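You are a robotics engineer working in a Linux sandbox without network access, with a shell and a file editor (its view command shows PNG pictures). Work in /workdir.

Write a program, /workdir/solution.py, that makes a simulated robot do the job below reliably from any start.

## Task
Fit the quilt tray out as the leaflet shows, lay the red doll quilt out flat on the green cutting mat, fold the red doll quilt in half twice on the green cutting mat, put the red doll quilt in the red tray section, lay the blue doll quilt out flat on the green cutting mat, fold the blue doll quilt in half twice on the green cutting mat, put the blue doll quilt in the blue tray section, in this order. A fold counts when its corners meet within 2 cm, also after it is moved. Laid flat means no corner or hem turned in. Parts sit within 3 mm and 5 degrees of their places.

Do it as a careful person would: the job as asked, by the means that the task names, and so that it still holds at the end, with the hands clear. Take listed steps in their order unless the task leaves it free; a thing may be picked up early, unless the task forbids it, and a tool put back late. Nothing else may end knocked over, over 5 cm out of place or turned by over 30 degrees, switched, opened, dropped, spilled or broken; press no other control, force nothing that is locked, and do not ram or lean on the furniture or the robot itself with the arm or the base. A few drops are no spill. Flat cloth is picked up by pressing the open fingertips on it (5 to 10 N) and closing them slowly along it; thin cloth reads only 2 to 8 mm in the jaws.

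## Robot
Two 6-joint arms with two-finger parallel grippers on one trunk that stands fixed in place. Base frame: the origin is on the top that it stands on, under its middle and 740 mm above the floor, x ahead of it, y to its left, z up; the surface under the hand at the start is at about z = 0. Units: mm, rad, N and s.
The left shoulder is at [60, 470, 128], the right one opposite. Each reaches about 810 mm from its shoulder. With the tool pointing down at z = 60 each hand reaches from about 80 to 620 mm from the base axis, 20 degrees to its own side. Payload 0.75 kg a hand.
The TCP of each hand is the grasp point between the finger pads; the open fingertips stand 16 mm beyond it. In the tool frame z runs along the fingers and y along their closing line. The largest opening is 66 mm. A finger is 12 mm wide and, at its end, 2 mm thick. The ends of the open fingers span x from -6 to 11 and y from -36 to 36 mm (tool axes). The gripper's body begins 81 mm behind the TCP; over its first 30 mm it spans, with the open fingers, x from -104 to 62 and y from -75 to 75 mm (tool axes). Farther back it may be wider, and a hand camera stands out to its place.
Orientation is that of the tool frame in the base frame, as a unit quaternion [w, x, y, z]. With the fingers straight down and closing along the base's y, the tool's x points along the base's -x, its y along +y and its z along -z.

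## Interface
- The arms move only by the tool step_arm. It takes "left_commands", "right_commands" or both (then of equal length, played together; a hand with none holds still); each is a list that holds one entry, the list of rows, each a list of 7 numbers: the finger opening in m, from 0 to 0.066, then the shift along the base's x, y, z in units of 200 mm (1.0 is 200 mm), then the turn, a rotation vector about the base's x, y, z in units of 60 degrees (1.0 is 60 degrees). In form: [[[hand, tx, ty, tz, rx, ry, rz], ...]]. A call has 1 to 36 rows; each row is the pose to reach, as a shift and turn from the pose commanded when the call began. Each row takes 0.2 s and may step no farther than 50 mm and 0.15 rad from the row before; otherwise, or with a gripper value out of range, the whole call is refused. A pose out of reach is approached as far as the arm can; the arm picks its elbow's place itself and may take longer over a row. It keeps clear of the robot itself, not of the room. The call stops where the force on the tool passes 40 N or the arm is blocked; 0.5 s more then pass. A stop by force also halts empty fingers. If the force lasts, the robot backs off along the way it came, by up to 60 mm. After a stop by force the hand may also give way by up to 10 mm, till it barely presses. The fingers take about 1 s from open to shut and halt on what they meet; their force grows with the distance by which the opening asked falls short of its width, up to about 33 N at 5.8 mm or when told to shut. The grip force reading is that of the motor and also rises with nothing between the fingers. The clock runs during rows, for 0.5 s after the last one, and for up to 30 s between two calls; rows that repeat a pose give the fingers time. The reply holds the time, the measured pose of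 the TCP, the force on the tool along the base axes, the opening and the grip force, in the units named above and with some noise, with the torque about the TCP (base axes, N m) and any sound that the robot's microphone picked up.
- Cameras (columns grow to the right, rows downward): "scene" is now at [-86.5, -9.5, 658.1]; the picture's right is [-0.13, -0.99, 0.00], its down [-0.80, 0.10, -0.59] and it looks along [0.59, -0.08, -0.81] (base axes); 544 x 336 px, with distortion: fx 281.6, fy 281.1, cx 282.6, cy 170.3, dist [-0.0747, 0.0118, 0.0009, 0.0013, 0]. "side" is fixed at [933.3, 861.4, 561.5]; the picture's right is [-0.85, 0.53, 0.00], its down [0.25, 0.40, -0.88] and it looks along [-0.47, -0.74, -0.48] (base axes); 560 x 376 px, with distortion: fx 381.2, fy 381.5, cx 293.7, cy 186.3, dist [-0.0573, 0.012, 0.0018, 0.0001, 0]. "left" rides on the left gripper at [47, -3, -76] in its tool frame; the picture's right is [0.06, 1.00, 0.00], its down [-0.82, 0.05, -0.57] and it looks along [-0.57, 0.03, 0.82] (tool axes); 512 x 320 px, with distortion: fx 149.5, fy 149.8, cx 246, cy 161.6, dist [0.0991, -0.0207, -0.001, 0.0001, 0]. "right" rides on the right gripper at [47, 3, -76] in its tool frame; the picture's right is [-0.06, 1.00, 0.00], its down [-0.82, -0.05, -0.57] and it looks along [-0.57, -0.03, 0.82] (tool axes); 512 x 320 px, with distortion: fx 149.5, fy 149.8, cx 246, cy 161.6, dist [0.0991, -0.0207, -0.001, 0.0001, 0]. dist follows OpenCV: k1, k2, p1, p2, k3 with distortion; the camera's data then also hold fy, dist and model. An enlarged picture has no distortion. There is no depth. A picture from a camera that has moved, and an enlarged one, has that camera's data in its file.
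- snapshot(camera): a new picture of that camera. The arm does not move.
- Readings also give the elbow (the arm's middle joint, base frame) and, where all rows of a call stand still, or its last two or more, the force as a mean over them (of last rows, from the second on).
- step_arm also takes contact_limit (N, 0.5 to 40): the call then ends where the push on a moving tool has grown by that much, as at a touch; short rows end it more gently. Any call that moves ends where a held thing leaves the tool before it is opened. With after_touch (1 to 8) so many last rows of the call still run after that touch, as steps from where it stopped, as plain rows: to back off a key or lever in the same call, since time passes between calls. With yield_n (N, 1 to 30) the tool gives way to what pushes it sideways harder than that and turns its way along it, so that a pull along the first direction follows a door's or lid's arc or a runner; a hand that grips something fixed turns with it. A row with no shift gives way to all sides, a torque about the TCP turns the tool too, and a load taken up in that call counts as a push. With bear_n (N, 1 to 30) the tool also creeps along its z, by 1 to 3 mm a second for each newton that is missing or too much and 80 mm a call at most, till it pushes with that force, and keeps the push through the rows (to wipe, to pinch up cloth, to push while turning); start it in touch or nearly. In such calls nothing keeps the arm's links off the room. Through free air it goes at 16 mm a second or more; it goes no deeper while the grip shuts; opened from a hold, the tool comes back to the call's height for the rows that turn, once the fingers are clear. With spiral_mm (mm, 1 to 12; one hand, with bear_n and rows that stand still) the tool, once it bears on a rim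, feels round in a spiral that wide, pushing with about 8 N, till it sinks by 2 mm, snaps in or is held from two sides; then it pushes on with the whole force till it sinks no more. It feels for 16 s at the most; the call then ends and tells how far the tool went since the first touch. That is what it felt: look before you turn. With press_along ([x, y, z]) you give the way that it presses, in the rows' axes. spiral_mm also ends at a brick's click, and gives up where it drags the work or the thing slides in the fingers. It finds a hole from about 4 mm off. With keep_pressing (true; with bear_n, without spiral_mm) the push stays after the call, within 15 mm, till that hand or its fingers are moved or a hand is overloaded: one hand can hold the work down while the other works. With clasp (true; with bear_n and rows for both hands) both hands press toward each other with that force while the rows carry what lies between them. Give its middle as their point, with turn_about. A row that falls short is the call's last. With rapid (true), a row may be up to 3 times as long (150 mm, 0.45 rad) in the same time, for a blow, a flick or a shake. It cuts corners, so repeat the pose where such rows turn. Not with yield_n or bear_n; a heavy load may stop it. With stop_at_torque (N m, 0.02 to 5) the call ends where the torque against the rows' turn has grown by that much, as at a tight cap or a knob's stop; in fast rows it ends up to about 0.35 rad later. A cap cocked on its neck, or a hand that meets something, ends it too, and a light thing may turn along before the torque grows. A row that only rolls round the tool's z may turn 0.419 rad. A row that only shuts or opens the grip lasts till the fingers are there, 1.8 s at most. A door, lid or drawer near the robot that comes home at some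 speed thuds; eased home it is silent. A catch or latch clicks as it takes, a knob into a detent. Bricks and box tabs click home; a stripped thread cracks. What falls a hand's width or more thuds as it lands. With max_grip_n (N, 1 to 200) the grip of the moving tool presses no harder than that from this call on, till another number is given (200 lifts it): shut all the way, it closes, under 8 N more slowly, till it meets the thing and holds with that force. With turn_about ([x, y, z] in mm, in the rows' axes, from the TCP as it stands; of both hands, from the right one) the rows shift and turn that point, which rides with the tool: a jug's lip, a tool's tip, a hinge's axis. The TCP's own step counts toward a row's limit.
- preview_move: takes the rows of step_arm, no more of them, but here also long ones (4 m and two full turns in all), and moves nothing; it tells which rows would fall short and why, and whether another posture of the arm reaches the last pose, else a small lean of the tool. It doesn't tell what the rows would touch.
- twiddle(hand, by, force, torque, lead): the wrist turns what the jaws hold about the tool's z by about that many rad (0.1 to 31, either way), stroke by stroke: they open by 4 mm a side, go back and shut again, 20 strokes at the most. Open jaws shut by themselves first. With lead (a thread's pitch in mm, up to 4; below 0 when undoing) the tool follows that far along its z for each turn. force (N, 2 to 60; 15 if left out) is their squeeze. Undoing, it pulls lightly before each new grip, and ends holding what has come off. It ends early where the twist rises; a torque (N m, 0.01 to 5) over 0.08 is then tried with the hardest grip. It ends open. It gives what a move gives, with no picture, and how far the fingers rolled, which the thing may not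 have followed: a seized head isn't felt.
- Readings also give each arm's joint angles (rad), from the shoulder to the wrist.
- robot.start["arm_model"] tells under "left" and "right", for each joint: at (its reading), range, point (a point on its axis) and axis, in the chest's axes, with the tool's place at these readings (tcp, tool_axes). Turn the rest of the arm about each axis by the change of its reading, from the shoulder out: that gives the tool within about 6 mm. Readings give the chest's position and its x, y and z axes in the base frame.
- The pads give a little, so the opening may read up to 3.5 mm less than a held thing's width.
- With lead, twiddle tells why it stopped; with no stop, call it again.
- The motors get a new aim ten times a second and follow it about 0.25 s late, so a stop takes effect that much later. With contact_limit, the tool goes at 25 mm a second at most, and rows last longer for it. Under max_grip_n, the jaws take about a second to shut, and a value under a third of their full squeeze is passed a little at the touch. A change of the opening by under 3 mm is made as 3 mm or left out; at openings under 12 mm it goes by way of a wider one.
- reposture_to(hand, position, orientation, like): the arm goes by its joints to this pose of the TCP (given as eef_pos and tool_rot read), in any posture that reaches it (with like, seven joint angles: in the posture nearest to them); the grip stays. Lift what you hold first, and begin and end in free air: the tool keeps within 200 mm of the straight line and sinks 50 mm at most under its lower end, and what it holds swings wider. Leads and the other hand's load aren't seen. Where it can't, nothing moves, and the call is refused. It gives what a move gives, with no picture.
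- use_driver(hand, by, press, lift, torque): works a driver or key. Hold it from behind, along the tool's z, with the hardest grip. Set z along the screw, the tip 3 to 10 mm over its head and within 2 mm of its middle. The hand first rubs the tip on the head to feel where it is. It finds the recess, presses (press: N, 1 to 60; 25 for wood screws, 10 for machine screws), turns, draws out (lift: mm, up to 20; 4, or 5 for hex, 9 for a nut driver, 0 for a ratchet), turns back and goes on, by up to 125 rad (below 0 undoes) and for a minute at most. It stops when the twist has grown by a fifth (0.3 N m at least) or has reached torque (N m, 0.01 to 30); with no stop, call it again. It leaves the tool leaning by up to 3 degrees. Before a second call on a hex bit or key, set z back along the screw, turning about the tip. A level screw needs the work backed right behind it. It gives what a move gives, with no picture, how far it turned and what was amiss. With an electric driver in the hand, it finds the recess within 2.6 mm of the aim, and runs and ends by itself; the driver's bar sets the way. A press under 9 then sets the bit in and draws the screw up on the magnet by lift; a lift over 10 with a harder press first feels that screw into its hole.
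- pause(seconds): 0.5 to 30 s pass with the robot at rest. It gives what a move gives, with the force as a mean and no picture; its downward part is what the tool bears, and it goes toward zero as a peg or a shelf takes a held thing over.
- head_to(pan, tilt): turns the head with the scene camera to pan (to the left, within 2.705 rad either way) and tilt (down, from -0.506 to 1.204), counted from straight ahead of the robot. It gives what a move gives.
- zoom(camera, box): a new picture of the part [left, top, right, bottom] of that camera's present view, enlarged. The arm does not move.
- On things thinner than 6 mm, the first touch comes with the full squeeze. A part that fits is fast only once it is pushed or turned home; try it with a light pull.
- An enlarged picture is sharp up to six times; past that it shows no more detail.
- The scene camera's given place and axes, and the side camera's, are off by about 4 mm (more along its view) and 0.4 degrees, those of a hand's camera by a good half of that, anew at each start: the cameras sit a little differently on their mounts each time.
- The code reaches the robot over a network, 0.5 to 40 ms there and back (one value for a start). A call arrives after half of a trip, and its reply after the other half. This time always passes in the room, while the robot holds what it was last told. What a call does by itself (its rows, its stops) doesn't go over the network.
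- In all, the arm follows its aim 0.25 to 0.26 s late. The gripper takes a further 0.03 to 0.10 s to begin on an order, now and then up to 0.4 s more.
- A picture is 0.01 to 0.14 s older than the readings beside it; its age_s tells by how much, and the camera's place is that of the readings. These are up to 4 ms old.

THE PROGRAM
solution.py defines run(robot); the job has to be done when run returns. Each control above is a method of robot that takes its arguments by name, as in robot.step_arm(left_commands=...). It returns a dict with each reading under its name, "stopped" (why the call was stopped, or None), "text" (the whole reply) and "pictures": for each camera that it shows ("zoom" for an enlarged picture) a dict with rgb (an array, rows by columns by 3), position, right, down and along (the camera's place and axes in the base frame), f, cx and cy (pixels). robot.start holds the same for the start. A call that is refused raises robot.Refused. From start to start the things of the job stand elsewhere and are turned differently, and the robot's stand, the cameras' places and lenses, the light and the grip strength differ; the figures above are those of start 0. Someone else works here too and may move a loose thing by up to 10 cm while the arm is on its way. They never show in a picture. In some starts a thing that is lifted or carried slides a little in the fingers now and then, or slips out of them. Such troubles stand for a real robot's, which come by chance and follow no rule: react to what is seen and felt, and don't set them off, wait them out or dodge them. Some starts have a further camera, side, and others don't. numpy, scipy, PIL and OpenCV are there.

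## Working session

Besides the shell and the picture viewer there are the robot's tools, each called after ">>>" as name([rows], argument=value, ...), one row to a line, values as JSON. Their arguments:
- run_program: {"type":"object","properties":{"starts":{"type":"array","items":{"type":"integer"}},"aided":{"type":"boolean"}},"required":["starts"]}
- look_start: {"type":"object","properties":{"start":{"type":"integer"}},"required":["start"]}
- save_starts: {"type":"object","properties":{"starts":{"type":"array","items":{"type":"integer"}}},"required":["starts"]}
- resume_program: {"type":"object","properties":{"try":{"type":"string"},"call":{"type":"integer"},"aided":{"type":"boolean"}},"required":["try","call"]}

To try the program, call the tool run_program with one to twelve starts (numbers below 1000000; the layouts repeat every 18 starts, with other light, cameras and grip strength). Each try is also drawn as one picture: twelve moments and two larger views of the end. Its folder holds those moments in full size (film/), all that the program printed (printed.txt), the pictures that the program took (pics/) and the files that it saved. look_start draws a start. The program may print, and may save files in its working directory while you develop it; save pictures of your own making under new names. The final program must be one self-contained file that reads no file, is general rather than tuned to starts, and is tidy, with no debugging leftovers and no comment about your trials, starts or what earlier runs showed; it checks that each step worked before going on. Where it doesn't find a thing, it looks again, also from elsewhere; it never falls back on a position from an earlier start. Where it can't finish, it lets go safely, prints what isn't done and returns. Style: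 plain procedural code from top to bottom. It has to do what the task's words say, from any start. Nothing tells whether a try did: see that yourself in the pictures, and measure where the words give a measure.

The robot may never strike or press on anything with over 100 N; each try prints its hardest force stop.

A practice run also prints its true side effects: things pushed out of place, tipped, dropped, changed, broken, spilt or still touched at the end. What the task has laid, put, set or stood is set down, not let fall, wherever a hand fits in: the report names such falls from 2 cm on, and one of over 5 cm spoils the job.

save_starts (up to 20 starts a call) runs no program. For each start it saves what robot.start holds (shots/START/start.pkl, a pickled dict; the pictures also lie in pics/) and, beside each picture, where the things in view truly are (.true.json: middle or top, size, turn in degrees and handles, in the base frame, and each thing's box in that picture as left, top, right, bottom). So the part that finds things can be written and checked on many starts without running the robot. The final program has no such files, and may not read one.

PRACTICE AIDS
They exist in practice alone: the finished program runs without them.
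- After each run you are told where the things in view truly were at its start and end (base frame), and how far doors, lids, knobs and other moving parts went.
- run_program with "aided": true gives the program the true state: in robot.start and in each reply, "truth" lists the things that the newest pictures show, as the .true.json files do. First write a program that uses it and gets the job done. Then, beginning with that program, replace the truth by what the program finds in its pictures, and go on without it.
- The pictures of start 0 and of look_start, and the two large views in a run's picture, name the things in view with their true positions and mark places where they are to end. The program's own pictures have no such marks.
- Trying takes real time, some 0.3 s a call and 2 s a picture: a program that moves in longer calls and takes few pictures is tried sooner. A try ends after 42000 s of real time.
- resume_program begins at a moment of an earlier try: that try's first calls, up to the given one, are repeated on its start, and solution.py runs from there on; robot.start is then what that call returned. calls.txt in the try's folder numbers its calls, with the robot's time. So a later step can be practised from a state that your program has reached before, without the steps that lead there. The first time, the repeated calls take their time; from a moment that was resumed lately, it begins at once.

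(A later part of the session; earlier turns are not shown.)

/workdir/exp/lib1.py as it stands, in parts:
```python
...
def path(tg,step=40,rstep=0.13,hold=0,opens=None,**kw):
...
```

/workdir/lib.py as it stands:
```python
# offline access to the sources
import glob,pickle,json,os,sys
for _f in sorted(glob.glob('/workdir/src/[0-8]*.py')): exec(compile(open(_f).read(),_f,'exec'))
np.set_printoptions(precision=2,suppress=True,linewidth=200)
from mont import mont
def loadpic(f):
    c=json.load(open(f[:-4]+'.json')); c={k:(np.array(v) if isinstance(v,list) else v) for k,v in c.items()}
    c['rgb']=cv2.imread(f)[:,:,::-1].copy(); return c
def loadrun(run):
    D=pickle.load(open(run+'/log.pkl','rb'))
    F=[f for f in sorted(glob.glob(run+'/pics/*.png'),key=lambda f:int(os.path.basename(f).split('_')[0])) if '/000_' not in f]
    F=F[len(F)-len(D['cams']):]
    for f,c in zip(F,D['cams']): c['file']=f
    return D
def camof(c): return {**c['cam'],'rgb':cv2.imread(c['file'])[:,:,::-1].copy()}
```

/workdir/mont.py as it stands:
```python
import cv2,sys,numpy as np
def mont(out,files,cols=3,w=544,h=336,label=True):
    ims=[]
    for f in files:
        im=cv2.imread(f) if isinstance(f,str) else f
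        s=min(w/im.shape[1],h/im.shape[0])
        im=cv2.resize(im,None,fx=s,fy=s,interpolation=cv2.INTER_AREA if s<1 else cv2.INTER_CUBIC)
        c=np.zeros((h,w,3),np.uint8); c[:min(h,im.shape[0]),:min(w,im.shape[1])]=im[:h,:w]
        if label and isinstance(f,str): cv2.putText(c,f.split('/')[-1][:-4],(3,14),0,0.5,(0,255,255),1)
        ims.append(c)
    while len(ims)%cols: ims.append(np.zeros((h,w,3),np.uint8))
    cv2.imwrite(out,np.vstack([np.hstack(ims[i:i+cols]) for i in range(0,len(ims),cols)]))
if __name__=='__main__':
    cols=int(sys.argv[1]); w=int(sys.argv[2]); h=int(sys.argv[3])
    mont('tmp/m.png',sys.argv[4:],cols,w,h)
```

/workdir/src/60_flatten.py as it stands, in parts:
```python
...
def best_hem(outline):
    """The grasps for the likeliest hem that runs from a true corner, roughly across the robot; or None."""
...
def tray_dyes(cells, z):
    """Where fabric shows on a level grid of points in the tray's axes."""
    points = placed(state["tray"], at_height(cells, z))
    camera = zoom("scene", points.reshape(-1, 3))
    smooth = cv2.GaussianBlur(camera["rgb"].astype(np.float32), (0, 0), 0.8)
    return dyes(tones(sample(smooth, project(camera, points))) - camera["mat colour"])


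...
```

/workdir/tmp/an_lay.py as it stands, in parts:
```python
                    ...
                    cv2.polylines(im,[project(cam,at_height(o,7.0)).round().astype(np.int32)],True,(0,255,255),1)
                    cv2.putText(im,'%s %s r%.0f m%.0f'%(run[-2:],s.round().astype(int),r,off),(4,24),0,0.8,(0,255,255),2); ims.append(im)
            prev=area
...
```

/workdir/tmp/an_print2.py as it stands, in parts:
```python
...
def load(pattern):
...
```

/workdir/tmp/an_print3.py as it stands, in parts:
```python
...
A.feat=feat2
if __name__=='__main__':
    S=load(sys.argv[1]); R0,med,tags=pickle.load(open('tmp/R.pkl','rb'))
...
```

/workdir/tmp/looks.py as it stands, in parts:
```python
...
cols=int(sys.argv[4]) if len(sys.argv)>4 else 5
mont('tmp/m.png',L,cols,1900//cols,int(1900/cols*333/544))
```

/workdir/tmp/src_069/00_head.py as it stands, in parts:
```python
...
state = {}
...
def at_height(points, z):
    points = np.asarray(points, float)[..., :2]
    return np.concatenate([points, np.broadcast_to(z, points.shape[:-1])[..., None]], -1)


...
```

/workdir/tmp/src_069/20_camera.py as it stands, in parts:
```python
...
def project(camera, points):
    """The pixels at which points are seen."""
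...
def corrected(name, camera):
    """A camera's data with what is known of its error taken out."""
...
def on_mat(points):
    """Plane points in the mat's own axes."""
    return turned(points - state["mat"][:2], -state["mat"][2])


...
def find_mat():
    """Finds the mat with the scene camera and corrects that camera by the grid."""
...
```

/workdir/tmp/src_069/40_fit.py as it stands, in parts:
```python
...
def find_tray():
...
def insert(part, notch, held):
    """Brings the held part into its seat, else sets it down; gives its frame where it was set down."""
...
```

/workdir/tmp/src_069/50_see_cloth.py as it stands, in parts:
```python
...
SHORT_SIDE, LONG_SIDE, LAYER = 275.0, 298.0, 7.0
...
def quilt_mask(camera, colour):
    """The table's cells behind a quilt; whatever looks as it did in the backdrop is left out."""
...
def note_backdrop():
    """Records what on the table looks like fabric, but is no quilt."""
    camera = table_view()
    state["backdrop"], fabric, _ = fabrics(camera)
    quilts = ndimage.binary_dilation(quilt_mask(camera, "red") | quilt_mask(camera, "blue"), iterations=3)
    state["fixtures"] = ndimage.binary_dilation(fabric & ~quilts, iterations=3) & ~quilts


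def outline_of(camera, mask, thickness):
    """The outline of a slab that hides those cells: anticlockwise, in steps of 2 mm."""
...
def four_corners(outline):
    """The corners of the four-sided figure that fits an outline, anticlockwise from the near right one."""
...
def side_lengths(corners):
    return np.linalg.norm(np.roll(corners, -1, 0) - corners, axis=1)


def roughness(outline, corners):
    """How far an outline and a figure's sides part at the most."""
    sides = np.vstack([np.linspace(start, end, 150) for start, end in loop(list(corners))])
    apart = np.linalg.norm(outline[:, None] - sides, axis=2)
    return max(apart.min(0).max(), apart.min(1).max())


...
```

```bash
cd /workdir && sed -n 1,110p src/40_fit.py; cat runs/069_start94/pics/002_scene.json; ls runs/069_start94/film
```

```text
# ---------------------------------------------------------------- fitting out the tray

TRAY = tray_shape()
# width: between the fingers; tips: the fingertips' height on the part; lip: the height of the edges that enter first;
# entry: how high over its seat it is lined up; rim: how high it rests if it misses; tilt: its tilt as it enters;
# short: how far beside its seat it waits while the hand's camera looks at that.
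DIVIDER = {"name": "divider", "shape": divider_shape(), "width": 12, "tips": 20, "lip": 0, "entry": 58, "rim": 44,
           "tilt": 0.065, "short": 35, "yaw step": 0.04}
CEDAR = {"name": "cedar block", "shape": block_shape("cedar"), "width": 32, "tips": 9, "lip": GROOVE, "entry": 32,
         "rim": 12, "tilt": 0.24, "short": 0, "yaw step": 0.13}
LAVENDER = {**CEDAR, "name": "lavender block", "shape": block_shape("lavender")}
FITTER = "right"
CARRY_HEIGHT = 84.0
GOOD_FIT = 0.5


def yaw_of(frame):
    return bearing(frame[:, 0])


def tool_frame(hand):
    return frame_of(*true_tool(hand))


def facing_out(frame):
    """Of a part's two like ways round, the one that suits the wrist."""
    ahead = heading(outward(FITTER, frame[:3, 3]) + 0.3) @ frame[:2, 0] > 0
    return frame if ahead else twisted(frame, np.r_[0, 0, 0, np.pi * UP])


def seat_of(notch):
    """Where the divider (notch None) or the block on a notch (its offset along the divider) belongs."""
    slots = twisted(state["tray"], np.r_[FLOOR * UP, np.pi / 2 * UP])
    return slots if notch is None else twisted(slots @ state["play"], np.r_[notch, 0, NOTCH - GROOVE, 0, 0, 0])


def fixed_things():
    return [(TRAY, state["tray"])] + [(part["shape"], seat_of(notch)) for part, notch in state["fitted"]]


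def tray_view(points):
    """An enlarged scene picture, brought to agree with the hand's camera at the tray."""
    return shifted(zoom("scene", points), np.r_[state["scene shift"], 0, 0, 0], np.zeros(3))


def follow_tray(near, reach):
    """Looks for the tray round a frame and records where it is; tells whether it was found."""
    guesses = [(u, v, 0, 0, 0, 0) for u in (0, -7, 7) for v in (0, -7, 7)]
    doubt = [5, 5, 0.3, 0.001, 0.001, 0.03]
    frame, share = best_fit(tray_view(extent(TRAY, near, 25)), TRAY, near, guesses, doubt, enough=0.78)
    if share < 0.6:
        yaws = yaw_of(near) + np.linspace(-0.6, 0.6, 25)
        _, frame = search(snapshot("scene"), TRAY, at_height(near[:3, 3], 0), reach, yaws, cell=5)
        camera = tray_view(extent(TRAY, frame, 25))
        _, frame = search(camera, TRAY, frame[:3, 3], 24, yaw_of(frame) + np.linspace(-0.06, 0.06, 7), cell=2)
        frame, share = best_fit(camera, TRAY, frame, guesses, doubt, enough=0.78)
    if share > GOOD_FIT:
        state["tray"] = upright(at_height(frame[:3, 3], 0), yaw_of(frame))
    return share > GOOD_FIT


def find_tray():
    near = state.get("tray", upright(at_height(state["mat"], 0), 0))
    for reach in (150 if "tray" in state else 480, 600):
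        if follow_tray(near, reach):
            return
        park()
    raise Unfinished("the tray was not found")


def best_part(camera, part, middle, reach, yaws):
    """The nearest sound match of a part that isn't fitted yet, or None."""
    top = part["shape"]["boxes"][:, 2].max()
    tops = [placed(seat_of(notch), top * UP) for notch in (-60, 0, 60) if state["fitted"]]
    taken = [on_plane(camera["position"], np.array([point - camera["position"]]), middle[2] + top)[0] for point in tops]

    def allowed(places):
        free = np.ones(places.shape[:2], bool)
        for place in taken:
            free &= np.linalg.norm(places[..., :2] - place[:2], axis=-1) > 25
        return free

    for _ in range(2):
        score, frame = search(camera, part["shape"], middle, reach, yaws, allowed=allowed)
        if score < 0.1:
            break
        frame, share = fit_edges(camera, part["shape"], frame, [3, 3, 4, 0.01, 0.01, 0.08], fixed_things(), 3.0)
        if share > GOOD_FIT:
            return facing_out(frame)
        taken.append(frame[:3, 3])
    return None


def find_part(part):
    """Looks for a part between the mat and the tray, then all over, then with the hand's camera."""
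    between = at_height((state["mat"][:2] + state["tray"][:2, 3]) / 2, HOLDER_TOP)
    yaws = np.arange(0, np.pi, part["yaw step"])
    for reach in (200, 330):
        frame = best_part(zoom("scene", square_around(between, reach)), part, between, reach, yaws)
        if frame is not None:
            return frame
        park()
    for shift in ((-110, 0, 0), (90, 0, 0), (-110, -170, 0), (90, -170, 0)):
        spot = between + shift
        move({FITTER: reaching(FITTER, spot + (-40, 0, 150), 0.0)}, rest=1)
        frame = best_part(snapshot(FITTER), part, spot, 140, yaws)
        if frame is not None:
            return frame
    raise Unfinished(f"the {part['name']} was not found")
{"position": [-77.5, -15.2, 669.8], "right": [-0.1801, -0.9836, 0.0], "down": [-0.6883, 0.1261, -0.7144], "along": [0.7027, -0.1287, -0.6998], "f": 236.9, "cx": 282.6, "cy": 170.3, "fy": 236.6, "dist": [-0.0747, 0.0118, 0.0009, 0.0013, 0], "model": "radial", "age_s": 0.032}00_0s.png
01_44s.png
02_119s.png
03_192s.png
04_379s.png
05_585s.png
06_809s.png
07_997s.png
08_1365s.png
09_1686s.png
10_2183s.png
11_2391s.png
```

```bash
cd /workdir && cat > tmp/replay.py <<'E'
# rebuilds the vision state of a run that has no log.pkl, from its pictures
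import sys; sys.path.insert(0,'/workdir')
import lib
from lib import *
from collections import Counter
def num(f): return int(os.path.basename(f).split('_')[0])
def prepare(run):
    F=sorted(glob.glob(run+'/pics/*.png'),key=num); F=[f for f in F if num(f)>0]
    state.clear(); state['mat colour']={}; state['scene shift']=np.zeros(3)
    scene=[f for f in F if 'scene' in f][0]; Z=[f for f in F if 'zoom' in f]
    lib.snapshot=lambda n: corrected('scene',loadpic(scene))
    lib.zoom=lambda n,p: corrected('scene',loadpic(Z[0]))
    assert find_mat()
    J={f:json.load(open(f[:-4]+'.json')) for f in Z}
    key=lambda f:(round(J[f]['f']),round(J[f]['cx']),round(J[f]['cy']),round(J[f]['position'][2]))
    lastfit=max(num(f) for f in F if 'right' in f)
    late=[f for f in Z if num(f)>lastfit]
    look=Counter(key(f) for f in late).most_common(1)[0][0]
    L=[f for f in late if key(f)==look]
    back=Z[Z.index(L[0])-1]
    cam=lambda f: corrected('scene',loadpic(f))
    lib.zoom=lambda n,p: cam(Z[Z.index(back)-2]); lib.park=lambda *a: None
    find_tray()
    lib.zoom=lambda n,p: cam(back)
    note_backdrop()
    looks=[]
    for f in L:
        i=Z.index(f); looks.append((f,Z[i+1] if i+1<len(Z) and key(Z[i+1])==key(back) else None))
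    return cam,looks,back,Z
def drawn(camera,mask,o,text):
    im=camera['rgb'][:,:,::-1].copy()
    if o is not None:
        F=four_corners(o)
        cv2.polylines(im,[project(camera,at_height(o,7.0)).round().astype(np.int32)],True,(0,255,255),1)
        for p in project(camera,at_height(F,7.0)): cv2.circle(im,tuple(p.round().astype(int)),3,(255,0,255),-1)
        text+=' %s r%.0f m%.0f'%(side_lengths(F).round().astype(int),roughness(o,F),abs(on_mat(F)).max())
    cv2.putText(im,text,(4,325),0,0.6,(0,0,0),2); return im
if __name__=='__main__':
    cam,looks,back,Z=prepare(sys.argv[1]); print(state['mat'],state['tray'][:3,3],back)
    ims=[]
    for f,g in looks:
        if num(f) in map(int,sys.argv[3:]):
            c=cam(f); m=quilt_mask(c,sys.argv[2]); o=outline_of(c,m,LAYER) if m.any() else None
            ims.append(drawn(c,m,o,str(num(f))))
            gr=best_hem(o) if 'tried' in state or not state.update(tried=[]) else None
            if gr:
                for h in gr: cv2.circle(ims[-1],tuple(project(c,gr[h][0][:3]).round().astype(int)),5,(0,0,255),-1)
    mont('tmp/m.png',ims,3,620,380)
E
python3 tmp/replay.py runs/069_start94 blue 555 565 601 635 698 731 777 828 890 963 1025 1034
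```

```text
[381.04 -47.14   0.  ] [ 379.98 -405.77    0.  ] runs/069_start94/pics/167_zoom.png
```

View /workdir/tmp/m.png

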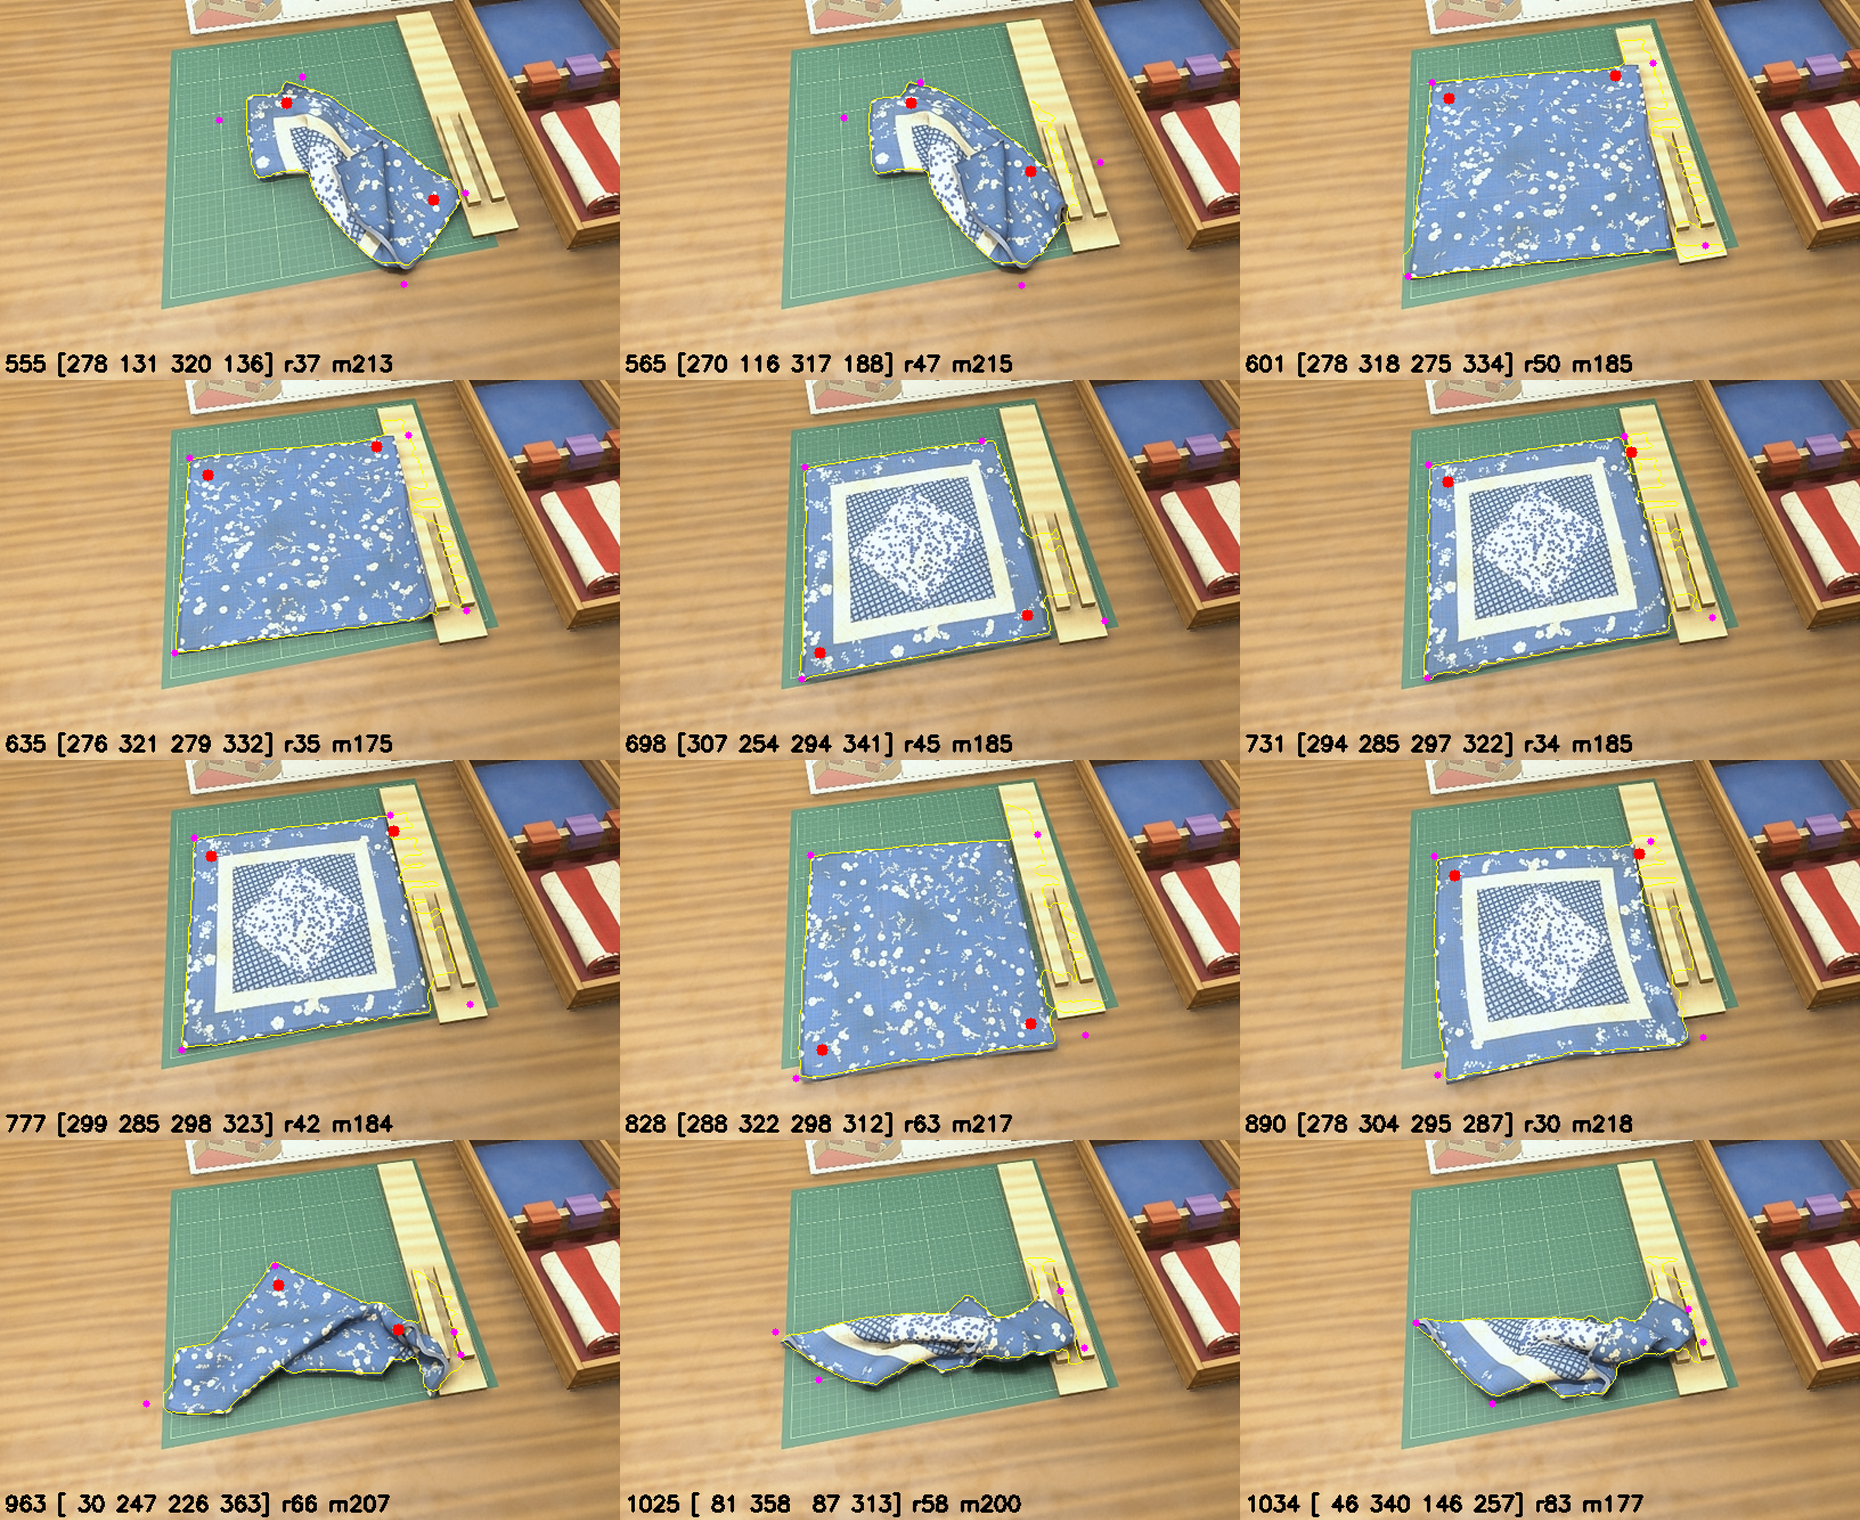

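```bash
cd /workdir && python3 mont.py 2 800 490 runs/069_start94/pics/{555,557,565,568}_zoom.png && cp tmp/m.png tmp/m1.png; ls runs/069_start100/pics/*zoom.png | sed 's/.*\///' | sort -n | tail -32 | tr '\n' ' '; python3 mont.py 4 480 294 $(ls runs/069_start100/pics/*zoom.png | sed 's/.*\///' | sort -n | tail -24 | sed 's/^/runs\/069_start100\/pics\//'); tail -70 runs/069_start100/calls.txt | tr '\n' ';'
```

```text
1017_zoom.png 1031_zoom.png 1033_zoom.png 1048_zoom.png 1050_zoom.png 1065_zoom.png 1067_zoom.png 1079_zoom.png 1081_zoom.png 1093_zoom.png 1094_zoom.png 1095_zoom.png 1096_zoom.png 1098_zoom.png 1105_zoom.png 1112_zoom.png 1113_zoom.png 1114_zoom.png 1117_zoom.png 1123_zoom.png 1125_zoom.png 1130_zoom.png 1137_zoom.png 1138_zoom.png 1140_zoom.png 1146_zoom.png 1148_zoom.png 1160_zoom.png 1162_zoom.png 1167_zoom.png 1168_zoom.png 1169_zoom.png 1031 1963.0 s step_arm;1032 1965.0 s step_arm;1033 1967.8 s step_arm;1034 1969.1 s step_arm;1035 1971.5 s step_arm;1036 1974.2 s step_arm;1037 1974.2 s zoom;1038 1977.2 s step_arm;1039 1978.6 s step_arm;1040 1979.7 s step_arm;1041 1981.6 s step_arm;1042 1983.4 s step_arm;1043 1989.5 s step_arm;1044 1989.5 s zoom;1045 1989.7 s zoom;1046 1989.9 s zoom;1047 1993.9 s step_arm;1048 1993.9 s zoom;1049 1995.2 s step_arm;1050 1997.1 s step_arm;1051 2000.5 s step_arm;1052 2001.8 s step_arm;1053 2005.8 s step_arm;1054 2005.8 s zoom;1055 2009.5 s step_arm;1056 2009.5 s zoom;1057 2010.7 s step_arm;1058 2012.7 s step_arm;1059 2014.8 s step_arm;1060 2017.1 s step_arm;1061 2017.1 s zoom;1062 2019.1 s step_arm;1063 2020.7 s step_arm;1064 2021.8 s step_arm;1065 2022.9 s step_arm;1066 2024.4 s step_arm;1067 2029.3 s step_arm;1068 2029.3 s zoom;1069 2029.4 s zoom;1070 2035.2 s step_arm;1071 2035.2 s zoom;1072 2036.5 s step_arm;1073 2038.4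 s step_arm;1074 2041.0 s step_arm;1075 2042.3 s step_arm;1076 2046.2 s step_arm;1077 2046.2 s zoom;1078 2051.0 s step_arm;1079 2051.0 s zoom;1080 2052.3 s step_arm;1081 2054.2 s step_arm;1082 2058.3 s step_arm;1083 2059.5 s step_arm;1084 2061.4 s step_arm;1085 2064.9 s step_arm;1086 2066.1 s step_arm;1087 2069.0 s step_arm;1088 2070.5 s step_arm;1089 2075.2 s step_arm;1090 2078.2 s step_arm;1091 2078.2 s zoom;1092 2083.1 s step_arm;1093 2083.2 s zoom;1094 2088.6 s step_arm;1095 2089.9 s step_arm;1096 2091.4 s step_arm;1097 2094.9 s step_arm;1098 2095.0 s zoom;1099 2095.3 s zoom;1100 2095.3 s zoom;
```

View /workdir/tmp/m1.png

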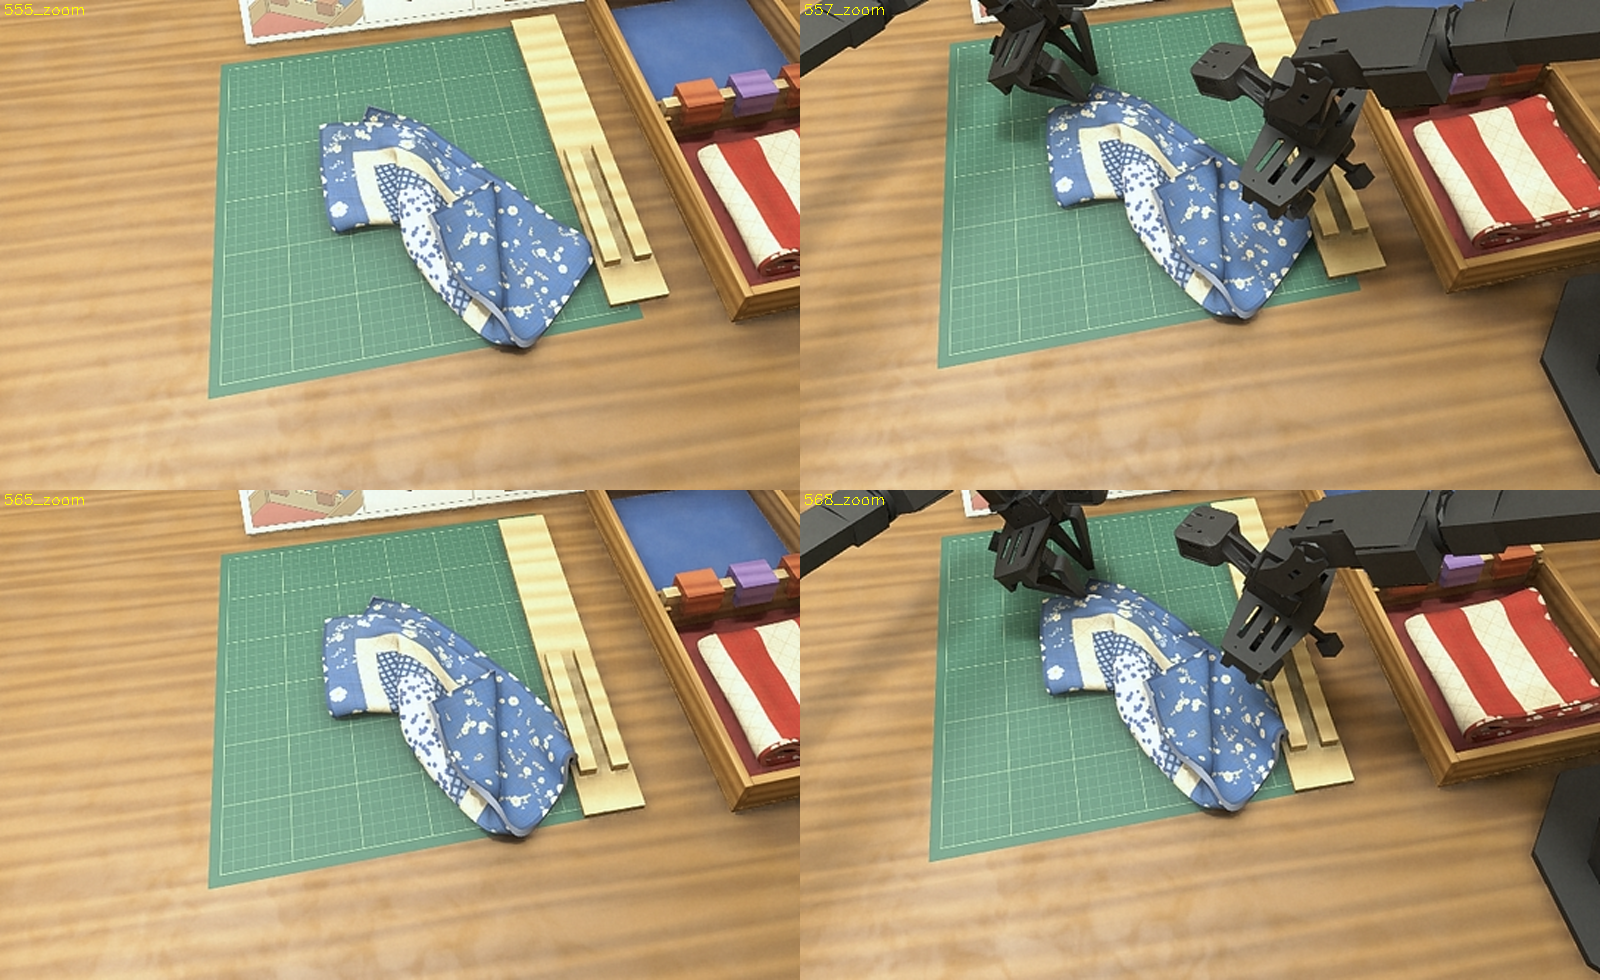

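View /workdir/tmp/m.png

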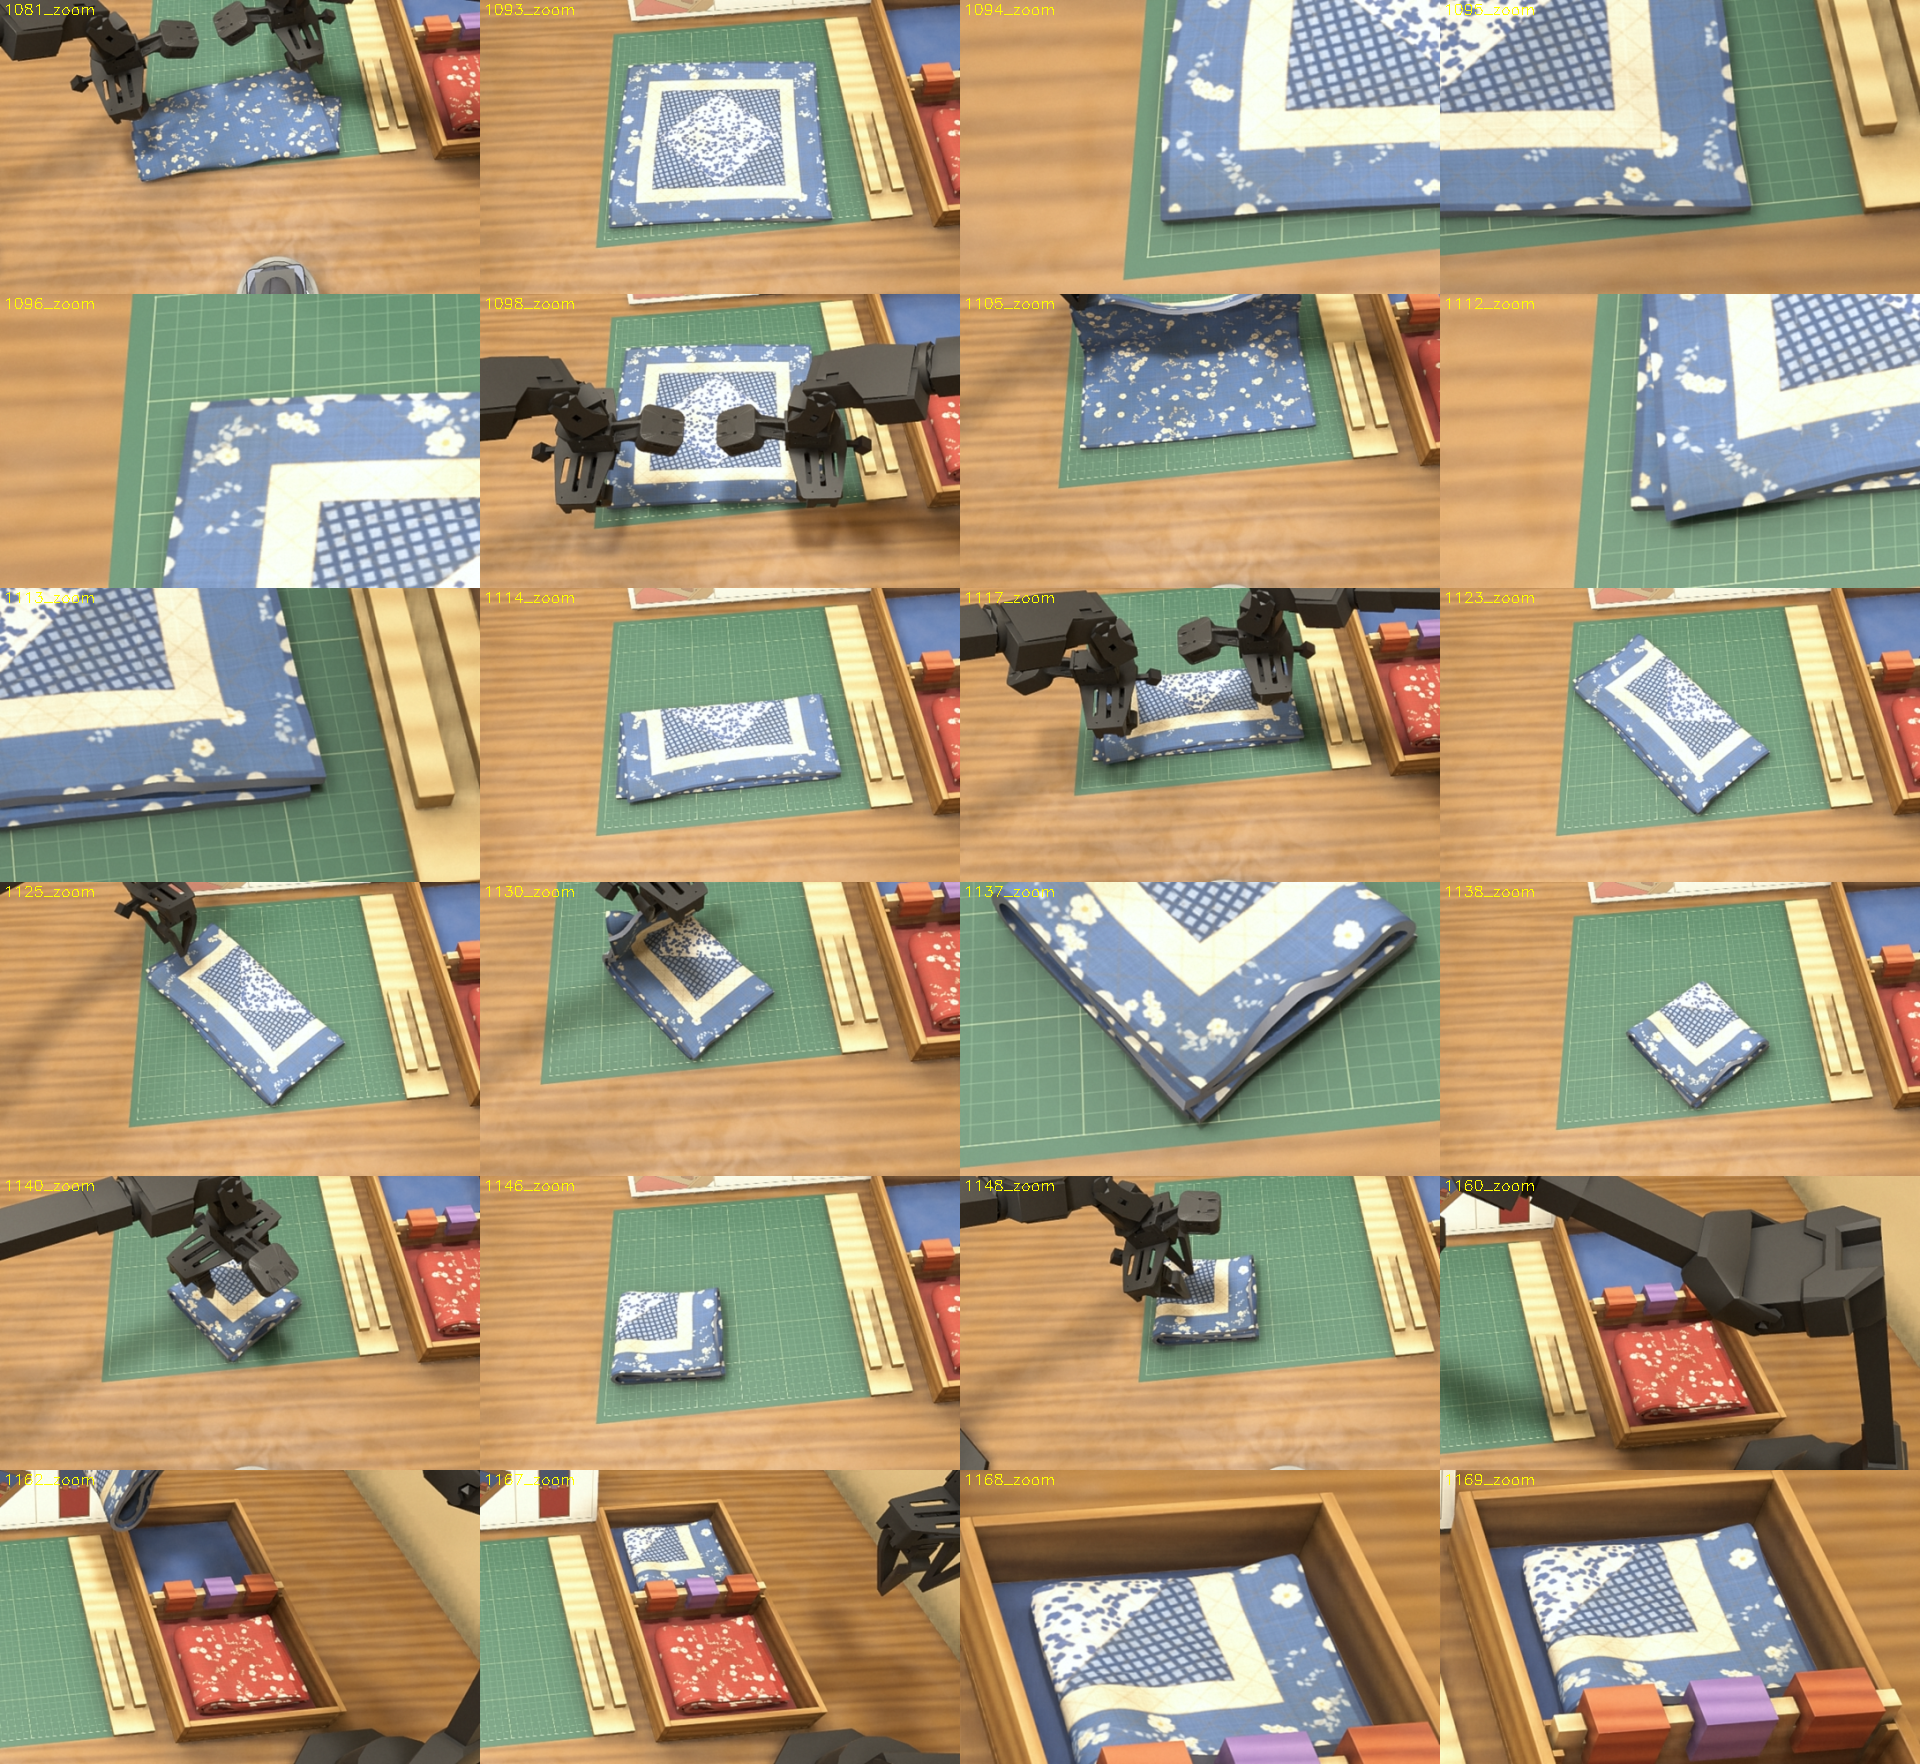

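```bash
cd /workdir; cat tmp/an_final.py; ls runs | tr '\n' ' ' | fold -w 220 | tail -12
```

```text
import sys; sys.path.insert(0,'/workdir'); sys.path.insert(0,'/workdir/tmp')
from lib import *
from truth import T
rows=[]
for run,(tray,*qs) in T.items():
    ev=pickle.load(open('/workdir/runs/'+run+'/log.pkl','rb'))['state']['events']
    for colour,C in zip(('red','blue'),qs):
        C=np.array(C,float); i1=np.argmin(C[:,2]); i4=np.argmax(C[:,2]); rest=[i for i in range(4) if i not in(i1,i4)]
        i2=[i for i in rest if (i-i1)%2==1][0]; i3=[i for i in rest if i!=i2][0]
        d=turned(C[[i2,i3,i4],:2]-C[i1,:2],-np.radians(tray[2]+90))*[1,1]
        E=[e for e in ev if e['colour']==colour]
        offs=[e['r'] for e in E if e['kind']=='corner_offset'][-3:]
        n=sum(e['kind']=='fold_twice' for e in E)
        P=np.vstack([[0,0],d]); sp=max(np.linalg.norm(a-b) for a in P for b in P)
        rows.append((run,colour,np.array(offs),d,sp))
        print(run[4:],colour[0],n,'L',offs[0].round(),'R',offs[1].round(),'F2',offs[2].round(),'| L2',d[0].round(),'L3-L4',(d[1]-d[2]).round(),'L4',d[2].round(),'SP %.1f'%sp)
pickle.dump(rows,open('/workdir/tmp/rows.pkl','wb'))
002_start0 003_start0 004_start0 004_start1 005_start0 005_start12 005_start14 005_start15 005_start19 005_start2 005_start22 005_start24 005_start3 005_start31 005_start7 005_start9 006_start0 006_start2 007_start0 007_
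start1 007_start10 007_start11 007_start2 007_start3 007_start4 007_start5 007_start6 007_start7 007_start8 007_start9 008_start12 008_start13 008_start15 008_start17 008_start2 008_start3 008_start4 008_start9 009_start
4 010_start4 011_start20 011_start21 011_start23 011_start25 011_start26 011_start27 011_start28 011_start29 011_start30 011_start32 012_start0 013_start0 014_start0 015_start0 016_start0 017_start0 018_start0 019_start0
 020_start0 021_start0 022_start0 023_start0 024_start0 025_start0 026_start0 027_start0 028_start0 029_start0 030_start0 031_start2 032_start2 033_start2 034_start2 035_start2 036_start2 037_start2 038_start0 038_start1
 038_start3 038_start4 038_start5 038_start6 038_start7 038_start8 039_start2 040_start2 041_start2 042_start2 043_start2 044_start2 045_start2 046_start2 047_start2 048_start2 049_start33 049_start34 049_start35 049_sta
rt36 049_start37 049_start38 049_start39 049_start40 049_start41 049_start42 049_start43 049_start44 050_start2 051_start33 052_start33 052_start43 053_start33 053_start34 053_start40 053_start41 053_start43 053_start44 
053_start45 053_start46 054_start2 055_start33 055_start34 055_start35 055_start36 055_start37 055_start38 055_start39 055_start40 055_start41 055_start42 055_start43 055_start44 056_start47 056_start48 056_start49 056_s
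tart50 056_start51 056_start52 056_start53 056_start54 056_start55 056_start56 056_start57 056_start58 057_start48 057_start49 057_start51 057_start52 057_start54 057_start57 057_start59 057_start60 057_start61 057_start
62 057_start63 057_start64 058_start47 058_start48 058_start49 058_start50 058_start51 058_start52 058_start53 058_start54 058_start55 058_start56 058_start57 058_start58 059_start50 060_start50 061_start1 061_start14 06
1_start22 061_start27 061_start4 061_start8 062_start65 062_start66 062_start67 062_start68 062_start69 062_start70 062_start71 062_start72 062_start73 062_start74 062_start75 062_start76 063_start77 063_start78 063_star
t79 063_start80 063_start81 063_start82 063_start83 063_start84 063_start85 063_start86 063_start87 063_start88 064_start81 065_start81 066_start81 067_start81 068_start81 069_start100 069_start89 069_start90 069_start91
 069_start92 069_start93 069_start94 069_start95 069_start96 069_start97 069_start98 069_start99 
```

```bash
cd /workdir && python3 - <<'E'
import json,glob
for s in sorted(glob.glob('shots/*'),key=lambda s:int(s.split('/')[1]))[:40]:
    f=glob.glob(s+'/pics/*scene*.true.json')
    if not f: continue
    T=json.load(open(f[0])); T=T if isinstance(T,list) else T.get('things',T)
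    d={t['name']:t for t in T}
    if s.endswith('/0'): print([ (k,v) for k,v in d.items() if 'holder' in k or 'mat' in k])
    h=[v for k,v in d.items() if 'holder' in k]; m=d.get('green cutting mat'); tr=[v for k,v in d.items() if k=='quilt tray']
    p=lambda t:t.get('top',t.get('middle'))
    if h and m: print(s,[round(a-b) for a,b in zip(p(h[0]),p(m))],h[0].get('turn'),h[0].get('size'),m.get('turn'),[round(a-b) for a,b in zip(p(tr[0]),p(m))] if tr else None, tr[0].get('turn') if tr else None)
E
```

```text
[('green cutting mat', {'name': 'green cutting mat', 'top': [380.0, 0.0, 0.0], 'size': [380.0, 380.0], 'yaw': -90.0}), ('fittings holder', {'name': 'fittings holder', 'centre': [375.0, -195.0, 10.0], 'size': [56.0, 370.0, 20.0], 'yaw': -90.0, 'tilt': 0, 'foot_top_z': [0.0, 20.0], 'box': [304, 125, 352, 230]})]Traceback (most recent call last):
  File "<stdin>", line 10, in <module>
TypeError: 'NoneType' object is not iterable
```

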